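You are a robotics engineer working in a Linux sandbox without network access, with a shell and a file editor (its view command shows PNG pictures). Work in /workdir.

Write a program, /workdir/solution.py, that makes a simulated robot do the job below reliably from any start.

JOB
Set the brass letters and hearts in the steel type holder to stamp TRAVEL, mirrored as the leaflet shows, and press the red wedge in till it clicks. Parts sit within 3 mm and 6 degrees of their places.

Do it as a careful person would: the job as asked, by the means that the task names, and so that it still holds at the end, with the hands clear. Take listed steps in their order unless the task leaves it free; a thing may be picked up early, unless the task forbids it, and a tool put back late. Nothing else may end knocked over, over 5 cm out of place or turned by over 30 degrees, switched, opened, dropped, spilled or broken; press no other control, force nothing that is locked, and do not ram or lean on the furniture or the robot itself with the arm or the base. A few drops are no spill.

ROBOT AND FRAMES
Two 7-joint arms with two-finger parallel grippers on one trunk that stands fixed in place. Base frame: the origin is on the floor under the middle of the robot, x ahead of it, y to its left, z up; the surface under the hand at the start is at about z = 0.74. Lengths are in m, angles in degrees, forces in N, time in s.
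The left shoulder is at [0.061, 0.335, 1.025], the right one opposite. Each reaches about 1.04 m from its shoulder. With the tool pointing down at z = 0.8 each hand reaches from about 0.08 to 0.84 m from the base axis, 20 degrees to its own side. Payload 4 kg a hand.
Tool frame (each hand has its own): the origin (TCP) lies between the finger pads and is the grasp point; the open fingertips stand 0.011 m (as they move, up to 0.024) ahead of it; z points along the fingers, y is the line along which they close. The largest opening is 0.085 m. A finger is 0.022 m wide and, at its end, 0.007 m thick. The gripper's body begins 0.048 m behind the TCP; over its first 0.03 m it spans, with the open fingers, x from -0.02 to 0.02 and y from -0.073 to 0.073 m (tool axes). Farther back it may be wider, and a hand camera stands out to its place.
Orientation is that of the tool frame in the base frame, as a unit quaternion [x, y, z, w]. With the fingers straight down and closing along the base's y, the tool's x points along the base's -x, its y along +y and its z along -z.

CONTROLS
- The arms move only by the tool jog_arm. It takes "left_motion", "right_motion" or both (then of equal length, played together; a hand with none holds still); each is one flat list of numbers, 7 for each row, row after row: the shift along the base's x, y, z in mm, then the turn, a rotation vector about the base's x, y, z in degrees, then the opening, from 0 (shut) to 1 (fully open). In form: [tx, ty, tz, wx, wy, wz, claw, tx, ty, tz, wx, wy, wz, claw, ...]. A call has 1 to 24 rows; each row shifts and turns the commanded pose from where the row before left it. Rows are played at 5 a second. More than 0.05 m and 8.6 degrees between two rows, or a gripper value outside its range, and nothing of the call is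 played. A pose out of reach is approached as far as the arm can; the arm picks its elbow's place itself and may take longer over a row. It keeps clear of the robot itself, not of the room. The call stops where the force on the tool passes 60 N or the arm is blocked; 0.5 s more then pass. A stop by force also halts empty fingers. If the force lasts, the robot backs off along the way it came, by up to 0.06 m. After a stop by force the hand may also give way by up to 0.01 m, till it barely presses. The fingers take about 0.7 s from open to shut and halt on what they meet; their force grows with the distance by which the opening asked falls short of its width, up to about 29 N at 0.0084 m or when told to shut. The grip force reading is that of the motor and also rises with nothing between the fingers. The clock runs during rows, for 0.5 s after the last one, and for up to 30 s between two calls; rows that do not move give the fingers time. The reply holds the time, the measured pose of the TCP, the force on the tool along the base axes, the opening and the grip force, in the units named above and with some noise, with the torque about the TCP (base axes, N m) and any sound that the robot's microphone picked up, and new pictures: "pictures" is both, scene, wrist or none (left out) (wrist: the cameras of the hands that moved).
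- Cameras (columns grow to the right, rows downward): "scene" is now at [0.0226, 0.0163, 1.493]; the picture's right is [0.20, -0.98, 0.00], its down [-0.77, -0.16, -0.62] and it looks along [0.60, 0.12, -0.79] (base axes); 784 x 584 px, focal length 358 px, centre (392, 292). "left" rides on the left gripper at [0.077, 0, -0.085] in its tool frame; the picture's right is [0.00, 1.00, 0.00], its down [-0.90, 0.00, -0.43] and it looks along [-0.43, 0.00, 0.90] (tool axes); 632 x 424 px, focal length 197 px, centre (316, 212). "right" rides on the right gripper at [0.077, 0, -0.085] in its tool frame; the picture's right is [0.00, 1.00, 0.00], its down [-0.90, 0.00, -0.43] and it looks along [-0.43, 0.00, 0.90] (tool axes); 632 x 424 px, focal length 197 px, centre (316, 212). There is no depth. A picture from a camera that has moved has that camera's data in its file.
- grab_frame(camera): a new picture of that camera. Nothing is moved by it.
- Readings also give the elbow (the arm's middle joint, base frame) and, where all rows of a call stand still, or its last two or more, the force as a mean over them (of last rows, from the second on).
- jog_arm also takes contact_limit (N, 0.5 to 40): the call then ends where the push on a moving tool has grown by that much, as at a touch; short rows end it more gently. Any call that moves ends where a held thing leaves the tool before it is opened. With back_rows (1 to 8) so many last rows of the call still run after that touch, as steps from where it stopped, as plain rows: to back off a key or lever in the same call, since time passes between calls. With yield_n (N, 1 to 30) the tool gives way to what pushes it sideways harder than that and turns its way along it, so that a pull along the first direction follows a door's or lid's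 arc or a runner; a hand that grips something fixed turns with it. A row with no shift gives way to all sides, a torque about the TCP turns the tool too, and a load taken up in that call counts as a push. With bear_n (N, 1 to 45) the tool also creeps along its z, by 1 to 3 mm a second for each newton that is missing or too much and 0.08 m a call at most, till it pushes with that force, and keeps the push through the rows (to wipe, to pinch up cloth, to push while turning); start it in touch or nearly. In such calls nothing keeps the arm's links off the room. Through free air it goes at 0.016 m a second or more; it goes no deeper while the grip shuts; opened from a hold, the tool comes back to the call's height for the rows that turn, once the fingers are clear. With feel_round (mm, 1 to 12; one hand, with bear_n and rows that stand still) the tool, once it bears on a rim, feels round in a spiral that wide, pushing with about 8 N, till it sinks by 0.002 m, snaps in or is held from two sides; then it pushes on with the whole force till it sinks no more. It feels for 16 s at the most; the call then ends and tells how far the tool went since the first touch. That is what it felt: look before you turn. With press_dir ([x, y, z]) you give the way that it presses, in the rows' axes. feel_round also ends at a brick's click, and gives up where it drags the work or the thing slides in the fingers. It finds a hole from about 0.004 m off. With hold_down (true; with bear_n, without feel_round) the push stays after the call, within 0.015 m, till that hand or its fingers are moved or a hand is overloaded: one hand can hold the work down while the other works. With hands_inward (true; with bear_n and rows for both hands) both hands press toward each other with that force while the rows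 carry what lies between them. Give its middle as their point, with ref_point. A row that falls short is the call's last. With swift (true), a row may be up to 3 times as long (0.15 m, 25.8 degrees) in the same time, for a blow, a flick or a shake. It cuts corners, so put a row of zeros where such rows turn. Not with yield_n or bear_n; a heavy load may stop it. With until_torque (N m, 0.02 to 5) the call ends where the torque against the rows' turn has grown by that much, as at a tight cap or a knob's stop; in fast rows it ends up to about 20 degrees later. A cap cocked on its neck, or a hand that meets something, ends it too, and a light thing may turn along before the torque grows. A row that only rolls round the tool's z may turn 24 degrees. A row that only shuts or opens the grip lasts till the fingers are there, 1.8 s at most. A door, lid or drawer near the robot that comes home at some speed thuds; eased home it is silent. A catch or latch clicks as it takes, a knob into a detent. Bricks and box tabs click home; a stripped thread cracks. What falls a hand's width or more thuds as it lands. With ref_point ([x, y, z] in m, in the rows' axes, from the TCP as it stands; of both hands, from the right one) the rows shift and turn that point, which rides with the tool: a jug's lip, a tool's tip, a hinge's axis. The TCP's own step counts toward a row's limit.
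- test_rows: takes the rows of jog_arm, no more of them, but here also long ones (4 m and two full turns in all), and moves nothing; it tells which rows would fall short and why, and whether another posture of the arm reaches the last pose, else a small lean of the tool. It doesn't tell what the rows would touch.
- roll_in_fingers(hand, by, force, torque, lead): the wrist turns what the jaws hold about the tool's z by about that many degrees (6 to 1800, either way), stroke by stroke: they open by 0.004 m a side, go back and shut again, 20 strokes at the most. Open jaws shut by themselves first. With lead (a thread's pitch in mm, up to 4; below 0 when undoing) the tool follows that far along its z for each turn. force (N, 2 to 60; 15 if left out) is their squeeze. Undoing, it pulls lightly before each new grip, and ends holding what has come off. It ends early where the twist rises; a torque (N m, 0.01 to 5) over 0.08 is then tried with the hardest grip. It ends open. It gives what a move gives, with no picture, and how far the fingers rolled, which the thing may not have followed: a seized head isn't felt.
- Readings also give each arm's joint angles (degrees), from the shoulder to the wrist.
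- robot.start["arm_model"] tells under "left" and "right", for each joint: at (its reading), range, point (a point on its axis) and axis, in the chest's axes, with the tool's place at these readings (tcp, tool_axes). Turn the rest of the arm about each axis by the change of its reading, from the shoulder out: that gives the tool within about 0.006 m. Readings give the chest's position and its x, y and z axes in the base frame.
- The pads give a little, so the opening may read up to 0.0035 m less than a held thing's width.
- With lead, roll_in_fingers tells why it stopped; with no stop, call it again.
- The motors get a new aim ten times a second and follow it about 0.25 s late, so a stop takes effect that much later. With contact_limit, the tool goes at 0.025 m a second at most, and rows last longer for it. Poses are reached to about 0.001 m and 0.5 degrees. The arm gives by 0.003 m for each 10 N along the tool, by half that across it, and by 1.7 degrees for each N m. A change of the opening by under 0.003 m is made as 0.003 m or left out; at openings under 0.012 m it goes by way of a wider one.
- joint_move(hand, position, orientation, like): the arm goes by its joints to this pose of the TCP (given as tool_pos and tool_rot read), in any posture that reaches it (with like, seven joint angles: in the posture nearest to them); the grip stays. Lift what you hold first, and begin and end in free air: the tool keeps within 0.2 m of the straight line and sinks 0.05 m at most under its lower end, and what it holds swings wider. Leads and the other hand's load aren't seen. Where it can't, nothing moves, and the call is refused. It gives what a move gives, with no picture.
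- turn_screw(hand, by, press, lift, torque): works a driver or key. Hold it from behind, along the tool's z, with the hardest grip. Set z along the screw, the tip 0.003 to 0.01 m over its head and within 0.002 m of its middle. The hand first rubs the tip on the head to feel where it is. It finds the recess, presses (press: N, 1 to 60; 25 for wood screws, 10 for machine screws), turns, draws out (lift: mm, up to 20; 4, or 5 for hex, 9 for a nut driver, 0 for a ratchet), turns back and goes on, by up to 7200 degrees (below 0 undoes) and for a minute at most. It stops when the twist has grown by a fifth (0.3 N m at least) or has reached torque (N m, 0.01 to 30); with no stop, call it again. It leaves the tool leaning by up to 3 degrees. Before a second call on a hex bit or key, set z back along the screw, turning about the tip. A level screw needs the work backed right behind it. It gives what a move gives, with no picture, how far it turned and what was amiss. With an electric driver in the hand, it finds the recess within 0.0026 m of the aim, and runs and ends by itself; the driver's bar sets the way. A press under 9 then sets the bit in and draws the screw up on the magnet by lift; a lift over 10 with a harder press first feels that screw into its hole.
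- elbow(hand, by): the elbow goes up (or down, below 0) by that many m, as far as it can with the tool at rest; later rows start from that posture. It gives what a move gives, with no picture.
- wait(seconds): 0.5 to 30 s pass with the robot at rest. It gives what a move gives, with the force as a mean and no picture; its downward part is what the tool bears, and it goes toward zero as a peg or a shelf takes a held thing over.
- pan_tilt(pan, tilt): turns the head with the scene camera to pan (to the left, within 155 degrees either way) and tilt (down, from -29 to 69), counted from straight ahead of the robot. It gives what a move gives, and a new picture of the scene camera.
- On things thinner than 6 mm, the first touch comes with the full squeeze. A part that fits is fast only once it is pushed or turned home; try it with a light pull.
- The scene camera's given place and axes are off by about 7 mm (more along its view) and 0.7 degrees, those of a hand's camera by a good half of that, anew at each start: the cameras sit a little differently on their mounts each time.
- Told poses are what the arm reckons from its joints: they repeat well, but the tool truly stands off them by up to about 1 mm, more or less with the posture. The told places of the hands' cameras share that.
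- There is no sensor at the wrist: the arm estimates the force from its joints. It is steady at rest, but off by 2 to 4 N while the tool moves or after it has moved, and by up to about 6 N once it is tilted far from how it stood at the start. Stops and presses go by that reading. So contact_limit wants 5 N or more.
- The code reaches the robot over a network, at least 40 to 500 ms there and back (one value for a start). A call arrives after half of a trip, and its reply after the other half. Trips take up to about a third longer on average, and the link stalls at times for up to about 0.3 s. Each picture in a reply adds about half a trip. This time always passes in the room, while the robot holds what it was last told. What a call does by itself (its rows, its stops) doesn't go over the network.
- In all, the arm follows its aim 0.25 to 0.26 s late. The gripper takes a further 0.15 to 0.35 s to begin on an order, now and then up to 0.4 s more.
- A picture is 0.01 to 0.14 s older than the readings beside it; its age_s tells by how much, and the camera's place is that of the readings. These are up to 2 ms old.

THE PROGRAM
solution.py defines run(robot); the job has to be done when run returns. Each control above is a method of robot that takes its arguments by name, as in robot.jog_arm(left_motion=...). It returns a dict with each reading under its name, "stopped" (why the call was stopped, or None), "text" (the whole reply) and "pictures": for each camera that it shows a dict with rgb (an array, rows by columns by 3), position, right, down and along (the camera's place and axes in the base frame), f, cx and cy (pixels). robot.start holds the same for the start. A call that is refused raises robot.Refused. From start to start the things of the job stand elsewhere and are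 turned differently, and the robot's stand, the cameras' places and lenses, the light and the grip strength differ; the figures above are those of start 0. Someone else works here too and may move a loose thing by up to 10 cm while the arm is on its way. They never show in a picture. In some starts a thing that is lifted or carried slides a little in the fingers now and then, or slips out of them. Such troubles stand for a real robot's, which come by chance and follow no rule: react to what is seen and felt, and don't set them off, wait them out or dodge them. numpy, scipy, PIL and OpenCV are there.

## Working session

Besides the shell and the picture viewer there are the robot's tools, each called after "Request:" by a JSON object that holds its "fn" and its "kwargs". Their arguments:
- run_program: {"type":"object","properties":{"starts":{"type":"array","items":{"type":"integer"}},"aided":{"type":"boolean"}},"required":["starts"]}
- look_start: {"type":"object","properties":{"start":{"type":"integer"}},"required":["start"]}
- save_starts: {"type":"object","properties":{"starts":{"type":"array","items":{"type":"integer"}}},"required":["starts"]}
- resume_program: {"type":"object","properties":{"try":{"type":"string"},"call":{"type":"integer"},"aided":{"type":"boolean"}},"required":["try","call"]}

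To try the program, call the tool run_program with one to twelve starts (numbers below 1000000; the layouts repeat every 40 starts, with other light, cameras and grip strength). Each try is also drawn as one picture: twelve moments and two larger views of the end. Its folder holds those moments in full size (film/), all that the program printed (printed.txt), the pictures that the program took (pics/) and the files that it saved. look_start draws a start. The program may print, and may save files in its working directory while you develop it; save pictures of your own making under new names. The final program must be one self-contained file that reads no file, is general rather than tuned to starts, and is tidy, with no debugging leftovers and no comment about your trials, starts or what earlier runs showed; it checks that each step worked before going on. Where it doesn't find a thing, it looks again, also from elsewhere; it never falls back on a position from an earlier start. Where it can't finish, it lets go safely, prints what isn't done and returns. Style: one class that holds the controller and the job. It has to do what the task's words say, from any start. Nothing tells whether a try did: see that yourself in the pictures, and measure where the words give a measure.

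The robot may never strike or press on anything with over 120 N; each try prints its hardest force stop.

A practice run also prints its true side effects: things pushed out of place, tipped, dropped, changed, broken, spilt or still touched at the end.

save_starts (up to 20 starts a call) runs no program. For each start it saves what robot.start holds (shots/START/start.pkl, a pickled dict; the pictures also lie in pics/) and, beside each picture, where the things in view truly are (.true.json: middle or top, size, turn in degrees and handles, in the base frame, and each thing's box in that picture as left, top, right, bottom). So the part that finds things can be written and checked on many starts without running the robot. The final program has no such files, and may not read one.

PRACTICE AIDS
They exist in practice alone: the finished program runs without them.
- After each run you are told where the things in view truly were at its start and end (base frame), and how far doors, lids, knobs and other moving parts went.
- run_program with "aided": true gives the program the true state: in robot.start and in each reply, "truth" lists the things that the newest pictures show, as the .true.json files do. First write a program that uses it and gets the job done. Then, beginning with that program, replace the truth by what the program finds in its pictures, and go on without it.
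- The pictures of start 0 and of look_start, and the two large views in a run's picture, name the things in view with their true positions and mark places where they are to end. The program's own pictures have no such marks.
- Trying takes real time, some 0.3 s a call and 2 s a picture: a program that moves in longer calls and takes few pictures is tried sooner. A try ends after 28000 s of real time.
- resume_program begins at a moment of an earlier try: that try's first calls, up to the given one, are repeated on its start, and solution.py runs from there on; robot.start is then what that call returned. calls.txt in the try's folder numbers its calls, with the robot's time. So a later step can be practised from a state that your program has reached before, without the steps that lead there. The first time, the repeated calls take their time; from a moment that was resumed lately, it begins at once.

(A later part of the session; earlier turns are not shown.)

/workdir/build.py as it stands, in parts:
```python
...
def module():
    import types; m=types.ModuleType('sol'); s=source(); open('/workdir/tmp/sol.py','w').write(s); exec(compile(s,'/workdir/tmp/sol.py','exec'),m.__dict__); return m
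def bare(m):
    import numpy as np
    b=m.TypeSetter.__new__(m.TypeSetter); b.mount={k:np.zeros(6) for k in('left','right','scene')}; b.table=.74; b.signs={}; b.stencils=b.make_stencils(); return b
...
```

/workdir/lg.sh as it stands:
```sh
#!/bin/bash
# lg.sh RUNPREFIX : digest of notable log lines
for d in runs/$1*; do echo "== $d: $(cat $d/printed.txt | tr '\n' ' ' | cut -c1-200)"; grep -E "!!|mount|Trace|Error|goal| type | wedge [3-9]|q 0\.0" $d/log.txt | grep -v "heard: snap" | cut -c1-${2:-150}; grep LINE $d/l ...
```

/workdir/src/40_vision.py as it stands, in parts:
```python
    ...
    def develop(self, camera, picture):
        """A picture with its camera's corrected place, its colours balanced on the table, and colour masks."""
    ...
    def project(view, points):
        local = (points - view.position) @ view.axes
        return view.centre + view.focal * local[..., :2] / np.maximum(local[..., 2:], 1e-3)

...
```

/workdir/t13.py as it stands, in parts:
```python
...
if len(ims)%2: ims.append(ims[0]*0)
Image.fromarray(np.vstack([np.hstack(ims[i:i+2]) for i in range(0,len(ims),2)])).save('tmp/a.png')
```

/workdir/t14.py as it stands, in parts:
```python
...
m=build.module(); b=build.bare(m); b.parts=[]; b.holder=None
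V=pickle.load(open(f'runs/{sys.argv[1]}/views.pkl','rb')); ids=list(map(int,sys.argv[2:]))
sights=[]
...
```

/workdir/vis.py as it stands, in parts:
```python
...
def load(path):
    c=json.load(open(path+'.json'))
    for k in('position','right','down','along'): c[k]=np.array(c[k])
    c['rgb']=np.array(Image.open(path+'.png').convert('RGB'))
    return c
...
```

Request:
{"fn": "run_program", "kwargs": {"starts": [43,2,7,10,16,21], "aided": true}}

```text
start 43: the program ran to its end; ended at 1010 s after 496 calls; force stops 0; side effects: none; picture: runs/015_start43/film.png
truly, at the start (base frame, m): brass heart middle [0.514, 0.336, 0.752], turned 115.0 degrees; letter l type middle [0.62, 0.151, 0.752], turned 125.0 degrees; letter e type middle [0.461, -0.14, 0.752], turned -88.0 degrees; letter v type middle [0.653, 0.235, 0.752], turned -94.0 degrees; letter a type middle [0.672, 0.003, 0.752], turned 68.0 degrees; letter r type middle [0.623, 0.052, 0.752], turned 179.0 degrees; letter t type middle [0.494, -0.31, 0.752], turned 93.0 degrees; brass heart middle [0.609, -0.232, 0.752], turned -108.0 degrees; locking wedge middle [0.609, 0.231, 0.748], turned -173.0 degrees; letter k type middle [0.555, -0.19, 0.752], turned -88.0 degrees; letter f type middle [0.655, -0.12, 0.752], turned -93.0 degrees; heart figure middle [0.52, 0.45, 0.769], turned -90.0 degrees; letter y type middle [0.667, 0.18, 0.752], turned -86.0 degrees; steel type holder middle [0.56, 0.018, 0.749], turned -90.0 degrees; birthday candle middle [0.625, 0.44, 0.785], turned 180.0 degrees; corner post middle [0.55, -0.43, 0.798], turned -90.0 degrees
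truly, at the end (base frame, m): brass heart middle [0.514, 0.336, 0.752], turned 115.0 degrees; letter l type middle [0.56, 0.035, 0.76], turned -90.0 degrees; letter e type middle [0.56, 0.018, 0.76], turned -90.0 degrees; letter v type middle [0.56, 0.0, 0.76], turned -90.0 degrees; letter a type middle [0.56, -0.021, 0.76], turned -90.0 degrees; letter r type middle [0.56, -0.041, 0.76], turned -90.0 degrees; letter t type middle [0.508, -0.002, 0.748], turned 144.0 degrees; brass heart middle [0.56, 0.051, 0.76], turned -90.0 degrees; locking wedge middle [0.609, 0.231, 0.748], turned -173.0 degrees; brass candle cup middle [0.355, 0.518, 0.752], turned 180.0 degrees; brass candle cup middle [0.355, 0.59, 0.752], turned 180.0 degrees; brass candle cup middle [0.355, 0.446, 0.752], turned 180.0 degrees; brass candle cup middle [0.415, 0.554, 0.752], turned 180.0 degrees; brass candle cup middle [0.415, 0.482, 0.752], turned 180.0 degrees; five figure middle [0.52, 0.518, 0.776], turned -90.0 degrees; corner post middle [0.55, -0.49, 0.798], turned -90.0 degrees
Not finished: dev limit.
pics 171 cpu 64

start 2: the program ran to its end; ended at 622 s after 373 calls; force stops 0; side effects: none; picture: runs/015_start2/film.png
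truly, at the start (base frame, m): brass heart middle [0.432, 0.132, 0.752], turned -171.0 degrees; letter l type middle [0.459, 0.011, 0.752], turned -3.0 degrees; letter e type middle [0.601, -0.279, 0.752], turned 146.0 degrees; letter v type middle [0.505, 0.277, 0.752], turned -111.0 degrees; letter a type middle [0.491, -0.044, 0.752], turned 71.0 degrees; letter r type middle [0.582, 0.28, 0.752], turned 9.0 degrees; letter t type middle [0.638, 0.044, 0.752], turned 145.0 degrees; brass heart middle [0.482, -0.166, 0.752], turned -137.0 degrees; locking wedge middle [0.497, 0.2, 0.748], turned 7.0 degrees; letter y type middle [0.667, 0.23, 0.752], turned -86.0 degrees; letter k type middle [0.555, -0.14, 0.752], turned -88.0 degrees; heart figure middle [0.52, 0.5, 0.769], turned -90.0 degrees; steel type holder middle [0.56, 0.068, 0.749], turned -90.0 degrees; letter p type middle [0.667, 0.11, 0.752], turned -88.0 degrees; birthday candle middle [0.625, 0.49, 0.785], turned 180.0 degrees; corner post middle [0.55, -0.38, 0.798], turned -90.0 degrees
truly, at the end (base frame, m): brass heart middle [0.561, 0.101, 0.76], turned -90.0 degrees; letter l type middle [0.561, 0.085, 0.76], turned -90.0 degrees; letter e type middle [0.561, 0.068, 0.76], turned -90.0 degrees; letter v type middle [0.561, 0.05, 0.76], turned -90.0 degrees; letter a type middle [0.56, 0.029, 0.76], turned -90.0 degrees; letter r type middle [0.561, 0.01, 0.76], turned -90.0 degrees; letter t type middle [0.561, -0.007, 0.76], turned -90.0 degrees; brass heart middle [0.56, -0.023, 0.76], turned -90.0 degrees; locking wedge middle [0.56, -0.04, 0.759], turned -90.0 degrees; brass candle cup middle [0.355, 0.496, 0.752], turned -180.0 degrees; brass candle cup middle [0.355, 0.568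, 0.752], turned -180.0 degrees; brass candle cup middle [0.415, 0.532, 0.752], turned -180.0 degrees; brass candle cup middle [0.415, 0.604, 0.752], turned -180.0 degrees; brass candle cup middle [0.355, 0.64, 0.752], turned -180.0 degrees; five figure middle [0.52, 0.568, 0.776], turned -90.0 degrees; heart figure middle [0.52, 0.5, 0.769], turned -90.0 degrees
TRAVEL is set, and the wedge has clicked.
pics 71 cpu 34

start 7: the program ran to its end; ended at 566 s after 338 calls; force stops 0; side effects: none; picture: runs/015_start7/film.png
truly, at the start (base frame, m): brass heart middle [0.402, 0.246, 0.752], turned 11.0 degrees; letter l type middle [0.63, -0.228, 0.752], turned 110.0 degrees; letter e type middle [0.646, -0.156, 0.752], turned -86.0 degrees; letter v type middle [0.622, 0.252, 0.752], turned 88.0 degrees; letter a type middle [0.545, -0.155, 0.752], turned -97.0 degrees; letter r type middle [0.469, 0.097, 0.752], turned 42.0 degrees; letter t type middle [0.691, -0.017, 0.752], turned 25.0 degrees; brass heart middle [0.642, -0.295, 0.752], turned -90.0 degrees; locking wedge middle [0.661, 0.205, 0.748], turned 8.0 degrees; heart figure middle [0.57, 0.45, 0.769], turned -90.0 degrees; letter k type middle [0.605, -0.19, 0.752], turned -88.0 degrees; brass candle cup middle [0.405, 0.446, 0.752], turned -180.0 degrees; brass candle cup middle [0.465, 0.482, 0.752], turned -180.0 degrees; birthday candle middle [0.675, 0.44, 0.785], turned 180.0 degrees; letter y type middle [0.717, 0.18, 0.752], turned -86.0 degrees; five figure middle [0.57, 0.518, 0.776], turned -90.0 degrees
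truly, at the end (base frame, m): brass heart middle [0.61, -0.073, 0.76], turned -90.0 degrees; letter l type middle [0.61, 0.035, 0.76], turned -90.0 degrees; letter e type middle [0.61, 0.018, 0.76], turned -90.0 degrees; letter v type middle [0.61, 0.0, 0.76], turned -90.0 degrees; letter a type middle [0.61, -0.02, 0.76], turned -90.0 degrees; letter r type middle [0.61, -0.04, 0.76], turned -90.0 degrees; letter t type middle [0.61, -0.057, 0.76], turned -90.0 degrees; brass heart middle [0.61, 0.051, 0.76], turned -90.0 degrees; locking wedge middle [0.61, -0.09, 0.759], turned -90.0 degrees; brass candle cup middle [0.405, 0.518, 0.752], turned -180.0 degrees; brass candle cup middle [0.405, 0.59, 0.752], turned -180.0 degrees; brass candle cup middle [0.405, 0.446, 0.752], turned -180.0 degrees; brass candle cup middle [0.465, 0.554, 0.752], turned -180.0 degrees; brass candle cup middle [0.465, 0.482, 0.752], turned -180.0 degrees; five figure middle [0.57, 0.518, 0.776], turned -90.0 degrees; flower figure middle [0.57, 0.586, 0.773], turned -90.0 degrees
TRAVEL is set, and the wedge has clicked.
pics 61 cpu 29

start 10: the program ran to its end; ended at 538 s after 304 calls; force stops 0; side effects: none; picture: runs/015_start10/film.png
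truly, at the start (base frame, m): brass heart middle [0.798, 0.28, 0.752], turned -95.0 degrees; letter l type middle [0.666, 0.214, 0.752], turned -57.0 degrees; letter e type middle [0.542, -0.217, 0.752], turned 56.0 degrees; letter v type middle [0.589, 0.359, 0.752], turned 73.0 degrees; letter a type middle [0.699, 0.33, 0.752], turned 12.0 degrees; letter r type middle [0.506, 0.312, 0.752], turned 48.0 degrees; letter t type middle [0.639, -0.129, 0.752], turned -125.0 degrees; brass heart middle [0.443, -0.089, 0.752], turned -161.0 degrees; locking wedge middle [0.483, 0.029, 0.748], turned -136.0 degrees; corner post middle [0.55, -0.33, 0.798], turned -90.0 degrees; corner post middle [0.61, -0.33, 0.798], turned -90.0 degrees; letter k type middle [0.555, -0.09, 0.752], turned -88.0 degrees; corner post middle [0.55, -0.39, 0.798], turned -90.0 degrees; corner post middle [0.61, -0.39, 0.798], turned -90.0 degrees; post holder middle [0.58, -0.36, 0.75], turned -90.0 degrees; star panel middle [0.725, -0.308, 0.789], turned -90.0 degrees
truly, at the end (base frame, m): brass heart middle [0.56, 0.027, 0.76], turned -90.0 degrees; letter l type middle [0.56, 0.135, 0.76], turned -90.0 degrees; letter e type middle [0.56, 0.118, 0.76], turned -90.0 degrees; letter v type middle [0.56, 0.1, 0.76], turned -90.0 degrees; letter a type middle [0.56, 0.079, 0.76], turned -90.0 degrees; letter r type middle [0.56, 0.06, 0.76], turned -90.0 degrees; letter t type middle [0.56, 0.043, 0.76], turned -90.0 degrees; brass heart middle [0.56, 0.151, 0.76], turned -90.0 degrees; locking wedge middle [0.56, 0.009, 0.759], turned -90.0 degrees; brass candle cup middle [0.355, 0.546, 0.752], turned 180.0 degrees; brass candle cup middle [0.355, 0.618, 0.752], turned 180.0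 degrees; brass candle cup middle [0.415, 0.582, 0.752], turned 180.0 degrees; brass candle cup middle [0.415, 0.654, 0.752], turned 180.0 degrees; heart figure middle [0.52, 0.55, 0.769], turned -90.0 degrees; brass candle cup middle [0.355, 0.69, 0.752], turned 180.0 degrees; five figure middle [0.52, 0.618, 0.776], turned -90.0 degrees
TRAVEL is set, and the wedge has clicked.
pics 56 cpu 27

start 16: the program ran to its end; ended at 721 s after 367 calls; force stops 0; side effects: none; picture: runs/015_start16/film.png
truly, at the start (base frame, m): brass heart middle [0.627, 0.225, 0.752], turned 99.0 degrees; letter l type middle [0.747, 0.252, 0.752], turned 130.0 degrees; letter e type middle [0.422, -0.125, 0.752], turned 64.0 degrees; letter v type middle [0.655, 0.121, 0.752], turned 171.0 degrees; letter a type middle [0.425, -0.03, 0.752], turned -35.0 degrees; letter r type middle [0.662, 0.007, 0.752], turned 139.0 degrees; letter t type middle [0.486, -0.175, 0.752], turned 35.0 degrees; brass heart middle [0.718, -0.319, 0.752], turned -4.0 degrees; locking wedge middle [0.613, -0.173, 0.748], turned -175.0 degrees; letter k type middle [0.555, -0.19, 0.752], turned -88.0 degrees; corner post middle [0.55, -0.43, 0.798], turned -90.0 degrees; corner post middle [0.61, -0.43, 0.798], turned -90.0 degrees; letter f type middle [0.655, -0.12, 0.752], turned -93.0 degrees; steel type holder middle [0.56, 0.018, 0.749], turned -90.0 degrees; corner post middle [0.55, -0.49, 0.798], turned -90.0 degrees; corner post middle [0.61, -0.49, 0.798], turned -90.0 degrees
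truly, at the end (base frame, m): brass heart middle [0.56, 0.051, 0.76], turned -90.0 degrees; letter l type middle [0.56, 0.035, 0.76], turned -90.0 degrees; letter e type middle [0.56, 0.019, 0.76], turned -90.0 degrees; letter v type middle [0.56, 0.0, 0.76], turned -90.0 degrees; letter a type middle [0.56, -0.02, 0.76], turned -90.0 degrees; letter r type middle [0.56, -0.04, 0.76], turned -90.0 degrees; letter t type middle [0.56, -0.057, 0.76], turned -90.0 degrees; brass heart middle [0.56, -0.073, 0.76], turned -90.0 degrees; locking wedge middle [0.56, -0.09, 0.759], turned 90.0 degrees; brass candle cup middle [0.355, 0.518, 0.752], turned 180.0 degrees; brass candle cup middle [0.355, 0.59, 0.752], turned 180.0 degrees; brass candle cup middle [0.355, 0.446, 0.752], turned 180.0 degrees; brass candle cup middle [0.415, 0.554, 0.752], turned 180.0 degrees; brass candle cup middle [0.415, 0.482, 0.752], turned 180.0 degrees; five figure middle [0.52, 0.518, 0.776], turned -90.0 degrees; corner post middle [0.55, -0.49, 0.798], turned -90.0 degrees
TRAVEL is set, and the wedge has clicked.
pics 65 cpu 35

start 21: the program ran to its end; ended at 1671 s after 955 calls; force stops 0; side effects: none; picture: runs/015_start21/film.png
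truly, at the start (base frame, m): brass heart middle [0.517, 0.13, 0.752], turned -131.0 degrees; letter l type middle [0.712, 0.146, 0.752], turned -101.0 degrees; letter e type middle [0.638, -0.4, 0.752], turned -24.0 degrees; letter v type middle [0.714, 0.266, 0.752], turned -14.0 degrees; letter a type middle [0.501, -0.111, 0.752], turned 92.0 degrees; letter r type middle [0.587, 0.142, 0.752], turned 58.0 degrees; letter t type middle [0.574, -0.26, 0.752], turned -134.0 degrees; brass heart middle [0.598, -0.333, 0.752], turned 72.0 degrees; locking wedge middle [0.683, 0.224, 0.748], turned -81.0 degrees; letter k type middle [0.655, -0.24, 0.752], turned -88.0 degrees; corner post middle [0.65, -0.48, 0.798], turned -90.0 degrees; steel type holder middle [0.66, -0.032, 0.749], turned -90.0 degrees; letter f type middle [0.755, -0.17, 0.752], turned -93.0 degrees; corner post middle [0.71, -0.48, 0.798], turned -90.0 degrees; corner post middle [0.65, -0.54, 0.798], turned -90.0 degrees; brass candle cup middle [0.455, 0.396, 0.752], turned 180.0 degrees
truly, at the end (base frame, m): brass heart middle [0.48, 0.001, 0.752], turned -96.0 degrees; letter l type middle [0.712, 0.146, 0.752], turned -101.0 degrees; letter e type middle [0.638, -0.4, 0.752], turned -24.0 degrees; letter v type middle [0.714, 0.266, 0.752], turned -14.0 degrees; letter a type middle [0.501, -0.111, 0.752], turned 92.0 degrees; letter r type middle [0.587, 0.142, 0.752], turned 58.0 degrees; letter t type middle [0.574, -0.26, 0.752], turned -134.0 degrees; brass heart middle [0.598, -0.333, 0.752], turned 72.0 degrees; locking wedge middle [0.683, 0.224, 0.748], turned -81.0 degrees; brass candle cup middle [0.455, 0.468, 0.752], turned 180.0 degrees; brass candle cup middle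 [0.455, 0.396, 0.752], turned 180.0 degrees; brass candle cup middle [0.515, 0.504, 0.752], turned 180.0 degrees; brass candle cup middle [0.515, 0.432, 0.752], turned 180.0 degrees; flower figure middle [0.62, 0.536, 0.773], turned -90.0 degrees; five figure middle [0.62, 0.468, 0.776], turned -90.0 degrees; corner post middle [0.65, -0.54, 0.798], turned -90.0 degrees
Not finished: dev limit.
pics 171 cpu 79
```

```bash
cd /workdir; ./lg.sh 015_start2/ ; ./lg.sh 015_start7;./lg.sh 015_start1; echo; sed -n 1,26p runs/015_start21/log.txt | cut -c1-170; echo; grep -v "  pic" runs/015_start43/log.txt | sed -n '/PLAN T/,$p' | head -40 | cut -c1-190
```

```text
== runs/015_start2/calls.txt: 
== runs/015_start2/film: 
== runs/015_start2/film.png: 
== runs/015_start2/log.txt: 
== runs/015_start2/pics: 
== runs/015_start2/printed.txt: 
== runs/015_start2/solution.py: 
== runs/015_start2/views.pkl: 
== runs/015_start7: TRAVEL is set, and the wedge has clicked. pics 61 cpu 29 
  31.6 mount right True 16 [ 3.66  2.4   0.32 -0.29 -0.04  0.32]
  63.9 mount left False 5 [0. 0. 0. 0. 0. 0.]
  79.1 mount left True 11 [-1.32  0.74 -2.68  0.22 -0.11  0.4 ]
 296.4   !! play left False stopped in row 4 (left hand): the held thing left the tool; the commanded pose is now the measured one  [-129.7  199.9    
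 296.4 !! ASIDE
 296.4 !! LOST R [0.481 0.083 0.825]
 407.0 !! LOST heart [0.406 0.247 0.776]
 409.7 !! TAKE FAILED None 0.0308
 462.5   wedge 3 [-0.99 -0.13  0.  ] -0.28 [1.  0.1 0. ] -0.6 True
 477.3 PLAN wedge right goal [0.661 0.206 0.748] cost 0.8 yaw 7 lean 35 open 35 match -0.31 ('err', [0.5, 0.7, 0.0], (179.2), 'tilt', 90) cpu 25
 508.1   wedge 3 [0. 0. 1.] -0.34 [-0.5 -0.8  0. ] -0.87 True
 560.6 LINE 8 heart(-0.5,1.0,0) L(-0.4,0.2,-0) E(-0.4,0.5,-1) V(-0.5,0.3,0) A(-0.5,-0.1,0) R(-0.5,-0.2,0) T(-0.4,-0.3,-0) heart(-0.1,0.5,-0)
== runs/015_start10: TRAVEL is set, and the wedge has clicked. pics 56 cpu 27 
  29.5 mount left True 10 [-0.47 -0.56 -5.75 -0.11 -0.08 -0.23]
  72.4 mount right True 14 [ 0.16 -2.51 -2.73  0.05 -0.05 -0.13]
 372.0 PLAN heart left goal [0.798 0.28  0.752] cost 32.6 yaw 175 lean 25 open 28 match 0.99 ('err', [-0.1, 0.0, -0.5], (-0.1), 'tilt', 0) cpu 20
 441.1   wedge 3 [0.72 0.69 0.  ] -0.41 [-0.7 -0.7  0. ] -0.7 True
 444.2 PLAN wedge left goal [0.483 0.028 0.748] cost 1.1 yaw -137 lean 35 open 35 match -0.42 ('err', [-0.2, -0.7, 0.0], (179.5), 'tilt', 90) cpu 23
 474.8   wedge 3 [0. 0. 1.] -0.39 [-0.9  0.4  0. ] -0.86 True
 532.0 LINE 8 heart(-0.5,0.2,1) L(-0.5,-0.6,-1) E(-0.5,-0.5,-1) V(-0.6,-0.6,0) A(-0.7,-0.5,1) R(-0.7,-0.5,0) T(-0.6,-0.5,-0) heart(-0.3,-0.4,0)
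== runs/015_start16: TRAVEL is set, and the wedge has clicked. pics 65 cpu 35 
  35.4 mount right True 14 [ 0.05 -1.66  8.24  0.03 -0.16 -0.08]
  81.6 mount left True 8 [ 0.91 -1.73 -1.89  0.02  0.16 -0.26]
 155.8 PLAN L left goal [0.747 0.251 0.752] cost 8.2 yaw 40 lean 12 open 30 match 0.99 ('err', [0.0, -1.1, -0.5], (-0.3), 'tilt', 0) cpu 13
 265.6 !! ASIDE
 498.9 PLAN heart right goal [ 0.719 -0.318  0.752] cost 8.5 yaw -94 lean 12 open 28 match 0.99 ('err', [1.1, 0.6, -0.5], (0.0), 'tilt', 0) cpu 26
 581.8   wedge 3 [1.   0.08 0.  ] -0.37 [-0.1  1.   0. ] -0.65 True
 588.3 PLAN wedge right goal [ 0.613 -0.172  0.748] cost 7.5 yaw -176 lean 0 open 35 match -0.28 ('err', [0.5, 1.2, 0.0], (178.9), 'tilt', 90) cpu 30
 622.0   wedge 3 [0. 1. 0.] -0.41 [-1.  0.  0.] -0.75 True
 625.7 PLAN wedge right goal [0.461 0.    0.748] cost 0.7 yaw -91 lean 35 open 35 match -0.40 ('err', [0.0, 1.5, 0.0], (179.4), 'tilt', 90) cpu 31
 656.8   wedge 3 [0. 0. 1.] -0.49 [1. 0. 0.] -0.92 True
 714.8 LINE 8 heart(-0.6,1.2,0) L(-0.4,0.8,-1) E(-0.4,0.7,-1) V(-0.4,0.4,-0) A(-0.3,0.5,0) R(-0.3,-0.2,0) T(-0.1,0.3,-1) heart(0.1,0.4,-0)

   6.4   pic 0 scene ['survey', 'find_holder', '<module>']
  17.4 table 0.74 0.7395
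  20.0   pic 1 right ['look_at', 'calibrate', 'ready', 'find_holder']
  24.3   pic 2 right ['look_at', 'calibrate', 'ready', 'find_holder']
  28.4   pic 3 right ['look_at', 'calibrate', 'ready', 'find_holder']
  30.9   pic 4 right ['look_at', 'calibrate', 'ready', 'find_holder']
  34.7   pic 5 right ['look_at', 'calibrate', 'ready', 'find_holder']
  34.7 mount right True 10 [-0.18 -1.32  1.4  -0.03 -0.12  0.22]
  41.2   pic 6 right ['view_holder', 'find_holder']
  41.2   holder q 0.167 moved [ 5.1 19.8] -0.1 ('err', [-1.4, -0.2], (-0.1))
  53.7   pic 7 left ['look_at', 'calibrate', 'ready', 'examine']
  58.2   pic 8 left ['look_at', 'calibrate', 'ready', 'examine']
  62.2   pic 9 left ['look_at', 'calibrate', 'ready', 'examine']
  64.5   pic 10 left ['look_at', 'calibrate', 'ready', 'examine']
  68.8   pic 11 left ['look_at', 'calibrate', 'ready', 'examine']
  68.8 mount left True 9 [-0.5  -1.79 -7.5  -0.05 -0.44 -0.09]
  74.0   pic 12 left ['look_at', 'examine', 'find']
  77.5   pic 13 left ['look_at', 'confirm']
  77.5 PLAN heart left insert [0.518 0.13  0.752] cost 0.0 yaw -130 lean 0 open 35 match 0.98 ('err', [1.2, -0.3, -0.5], (0.5), 'tilt', 0) cpu 9
  85.5 !! ASIDE
  96.0   pic 14 left ['view_holder', 'read_line']
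  96.0   holder q 0.186 moved [1.5 1.3] 0.0 ('err', [0.1, 1.1], (-0.1))
  96.0 LINE 0 
  99.5   pic 15 left ['look_at', 'examine', 'find']
 103.1   pic 16 left ['look_at', 'confirm']
 103.1 PLAN heart left insert [ 0.481 -0.001  0.752] cost 0.0 yaw -130 lean 0 open 35 match 0.98 ('err', [0.8, -0.9, -0.5], (1.3), 'tilt', 0) cpu 11

 395.6 PLAN T right goal [ 0.494 -0.311  0.752] cost 12.9 yaw -177 lean 25 open 29 match 0.99 ('err', [0.4, -0.6, -0.5], (0.1), 'tilt', 0) cpu 20
 427.0 PLAN T right insert [0.46  0.    0.752] cost 1.5 yaw -90 lean 12 open 35 match 0.98 ('err', [0.9, 0.1, -0.5], (-0.3), 'tilt', 0) cpu 21
 439.9   !! play right False stopped in row 13 (right hand): the held thing left the tool; the commanded pose is now the measured one  [-49.4  18.2  -9.1] [18.9, 48.8, -30.2, 79.7, 25.9, 58.
 439.9 !! ASIDE
 439.9 !! LOST T [ 0.511 -0.009  0.834]
 445.0   holder q 0.203 moved [-0.3  0.4] 0.1 ('err', [-0.3, 0.3], (0.2))
 445.0 LINE 6 heart(-0.4,0.6,-0) L(-0.2,0.2,-0) E(-0.2,0.0,-0) V(-0.3,0.0,-0) A(-0.3,-0.3,0) R(0.7,0.1,1)
 448.6   type 1 [ 0.509 -0.002  0.748] [-1.  0.  0.] -0.68 None
 451.5   type 2 [ 0.509 -0.002  0.748] [-1.  0.  0.] -0.6 None
 455.1   type 3 [ 0.509 -0.002  0.748] [-1.  0.  0.] -0.67 None
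 460.0   type 4 [ 0.509 -0.002  0.748] [-1.  0.  0.] -0.64 None
 463.8   type 5 [ 0.509 -0.002  0.748] [-1.  0.  0.] -0.65 ('T', array([ 0.,  0., -1.]), (-1.48), ('err', [0.9, 0.0, 0.1], (-9.3), 'tilt', 90))
 469.2 !! no plan/confirm
 471.8   type 1 [ 0.509 -0.002  0.748] [-1.  0.  0.] -0.71 None
 475.0   type 2 [ 0.509 -0.002  0.748] [-1.  0.  0.] -0.64 None
 478.9   type 3 [ 0.509 -0.003  0.748] [-1.  0.  0.] -0.63 None
 482.5   type 4 [ 0.509 -0.002  0.748] [-1.  0.  0.] -0.77 None
 487.9   type 5 [ 0.509 -0.002  0.748] [-1.  0.  0.] -0.76 ('T', array([ 0.,  0., -1.]), (-1.41), ('err', [0.8, -0.2, 0.1], (-9.4), 'tilt', 90))
 493.6 !! no plan/confirm
 496.3   type 1 [ 0.509 -0.003  0.748] [-1.  0.  0.] -0.8 None
 499.4   type 2 [ 0.509 -0.002  0.748] [-1.  0.  0.] -0.73 None
 503.2   type 3 [ 0.509 -0.002  0.748] [-1.  0.  0.] -0.68 None
 506.9   type 4 [ 0.509 -0.002  0.748] [-1.  0.  0.] -0.78 None
 512.3   type 5 [ 0.509 -0.002  0.748] [-1.  0.  0.] -0.76 ('T', array([ 0.,  0., -1.]), (-1.44), ('err', [0.8, -0.1, 0.1], (-9.4), 'tilt', 90))
 517.7 !! no plan/confirm
 520.3   type 1 [ 0.509 -0.003  0.748] [-1.  0.  0.] -0.79 None
 523.5   type 2 [ 0.509 -0.003  0.748] [-1.  0.  0.] -0.83 None
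 527.3   type 3 [ 0.509 -0.003  0.748] [-1.  0.  0.] -0.75 None
 530.7   type 4 [ 0.509 -0.002  0.748] [-1.  0.  0.] -0.84 None
 536.2   type 5 [ 0.509 -0.002  0.748] [-1.  0.  0.] -0.79 ('T', array([ 0.,  0., -1.]), (-1.47), ('err', [0.7, -0.3, 0.1], (-9.1), 'tilt', 90))
 542.0 !! no plan/confirm
 544.6   type 1 [ 0.509 -0.003  0.748] [-1.  0.  0.] -0.79 None
 547.8   type 2 [ 0.509 -0.003  0.748] [-1.  0.  0.] -0.78 None
 551.6   type 3 [ 0.509 -0.003  0.748] [-1.  0.  0.] -0.73 None
 555.1   type 4 [ 0.509 -0.002  0.748] [-1.  0.  0.] -0.79 None
 560.7   type 5 [ 0.509 -0.002  0.748] [-1.  0.  0.] -0.78 ('T', array([ 0.,  0., -1.]), (-1.43), ('err', [0.8, -0.3, 0.1], (-9.4), 'tilt', 90))
 566.2 !! no plan/confirm
 568.8   type 1 [ 0.509 -0.003  0.748] [-1.  0.  0.] -0.82 None
 572.0   type 2 [ 0.509 -0.003  0.748] [-1.  0.  0.] -0.73 None
 575.7   type 3 [ 0.509 -0.003  0.748] [-1.  0.  0.] -0.68 Nonecat: runs/015_start2/calls.txt/printed.txt: Not a directory
grep: runs/015_start2/calls.txt/log.txt: Not a directory
grep: runs/015_start2/calls.txt/log.txt: Not a directory
cat: runs/015_start2/film/printed.txt: No such file or directory
grep: runs/015_start2/film/log.txt: No such file or directory
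grep: runs/015_start2/film/log.txt: No such file or directory
cat: runs/015_start2/film.png/printed.txt: Not a directory
grep: runs/015_start2/film.png/log.txt: Not a directory
grep: runs/015_start2/film.png/log.txt: Not a directory
cat: runs/015_start2/log.txt/printed.txt: Not a directory
grep: runs/015_start2/log.txt/log.txt: Not a directory
grep: runs/015_start2/log.txt/log.txt: Not a directory
cat: runs/015_start2/pics/printed.txt: No such file or directory
grep: runs/015_start2/pics/log.txt: No such file or directory
grep: runs/015_start2/pics/log.txt: No such file or directory
cat: runs/015_start2/printed.txt/printed.txt: Not a directory
grep: runs/015_start2/printed.txt/log.txt: Not a directory
grep: runs/015_start2/printed.txt/log.txt: Not a directory
cat: runs/015_start2/solution.py/printed.txt: Not a directory
grep: runs/015_start2/solution.py/log.txt: Not a directory
grep: runs/015_start2/solution.py/log.txt: Not a directory
cat: runs/015_start2/views.pkl/printed.txt: Not a directory
grep: runs/015_start2/views.pkl/log.txt: Not a directory
grep: runs/015_start2/views.pkl/log.txt: Not a directory
```

```bash
cd /workdir; sed -n '/LOST T/,$p' runs/015_start43/log.txt | grep pic | head -8; cat > crop.py <<'EOF'
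# crop.py run x y z ids... : zoomed crops round a point
import sys,pickle,numpy as np,cv2,build
from PIL import Image
m=build.module(); b=build.bare(m); V=pickle.load(open(f'runs/{sys.argv[1]}/views.pkl','rb')); p=np.array(list(map(float,sys.argv[2:5]))); A=[];B=[]
for i in map(int,sys.argv[5:]):
    k=V[i]; b.mount[k['camera']]=k['mount']; v=b.develop(k['camera'],k['pic']); c=b.project(v,p)
    f=lambda a:cv2.resize(cv2.getRectSubPix(a,(80,80),tuple(c)),None,fx=3.3,fy=3.3,interpolation=cv2.INTER_CUBIC)
    a=f(np.clip(v.rgb*1.4,0,255).astype(np.uint8)); cv2.putText(a,str(i),(4,18),0,.6,(255,0,255),2); A.append(a)
    B.append(f(np.dstack([np.clip(v.gold,0,255),np.clip(v.gold,0,255),np.clip(v.brassiness>m.BRASS,0,1)*90]).astype(np.uint8)))
Image.fromarray(np.vstack([np.hstack(A),np.hstack(B)])).save('tmp/a.png')
EOF
n=$(sed -n '/LOST T/,$p' runs/015_start43/log.txt | grep "pic.*examine" | head -5 | awk '{print $3}' | tr '\n' ' '); python crop.py 015_start43 .508 -.002 .748 $n
```

```text
 445.0   pic 43 right ['view_holder', 'read_line']
 448.6   pic 44 right ['look_at', 'examine', 'find']
 451.5   pic 45 right ['look_at', 'examine', 'find']
 455.1   pic 46 right ['look_at', 'examine', 'find']
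 460.0   pic 47 right ['look_at', 'examine', 'find']
 463.8   pic 48 right ['look_at', 'examine', 'find']
 469.2   pic 49 right ['look_at', 'confirm']
 471.8   pic 50 right ['look_at', 'examine', 'find']
```

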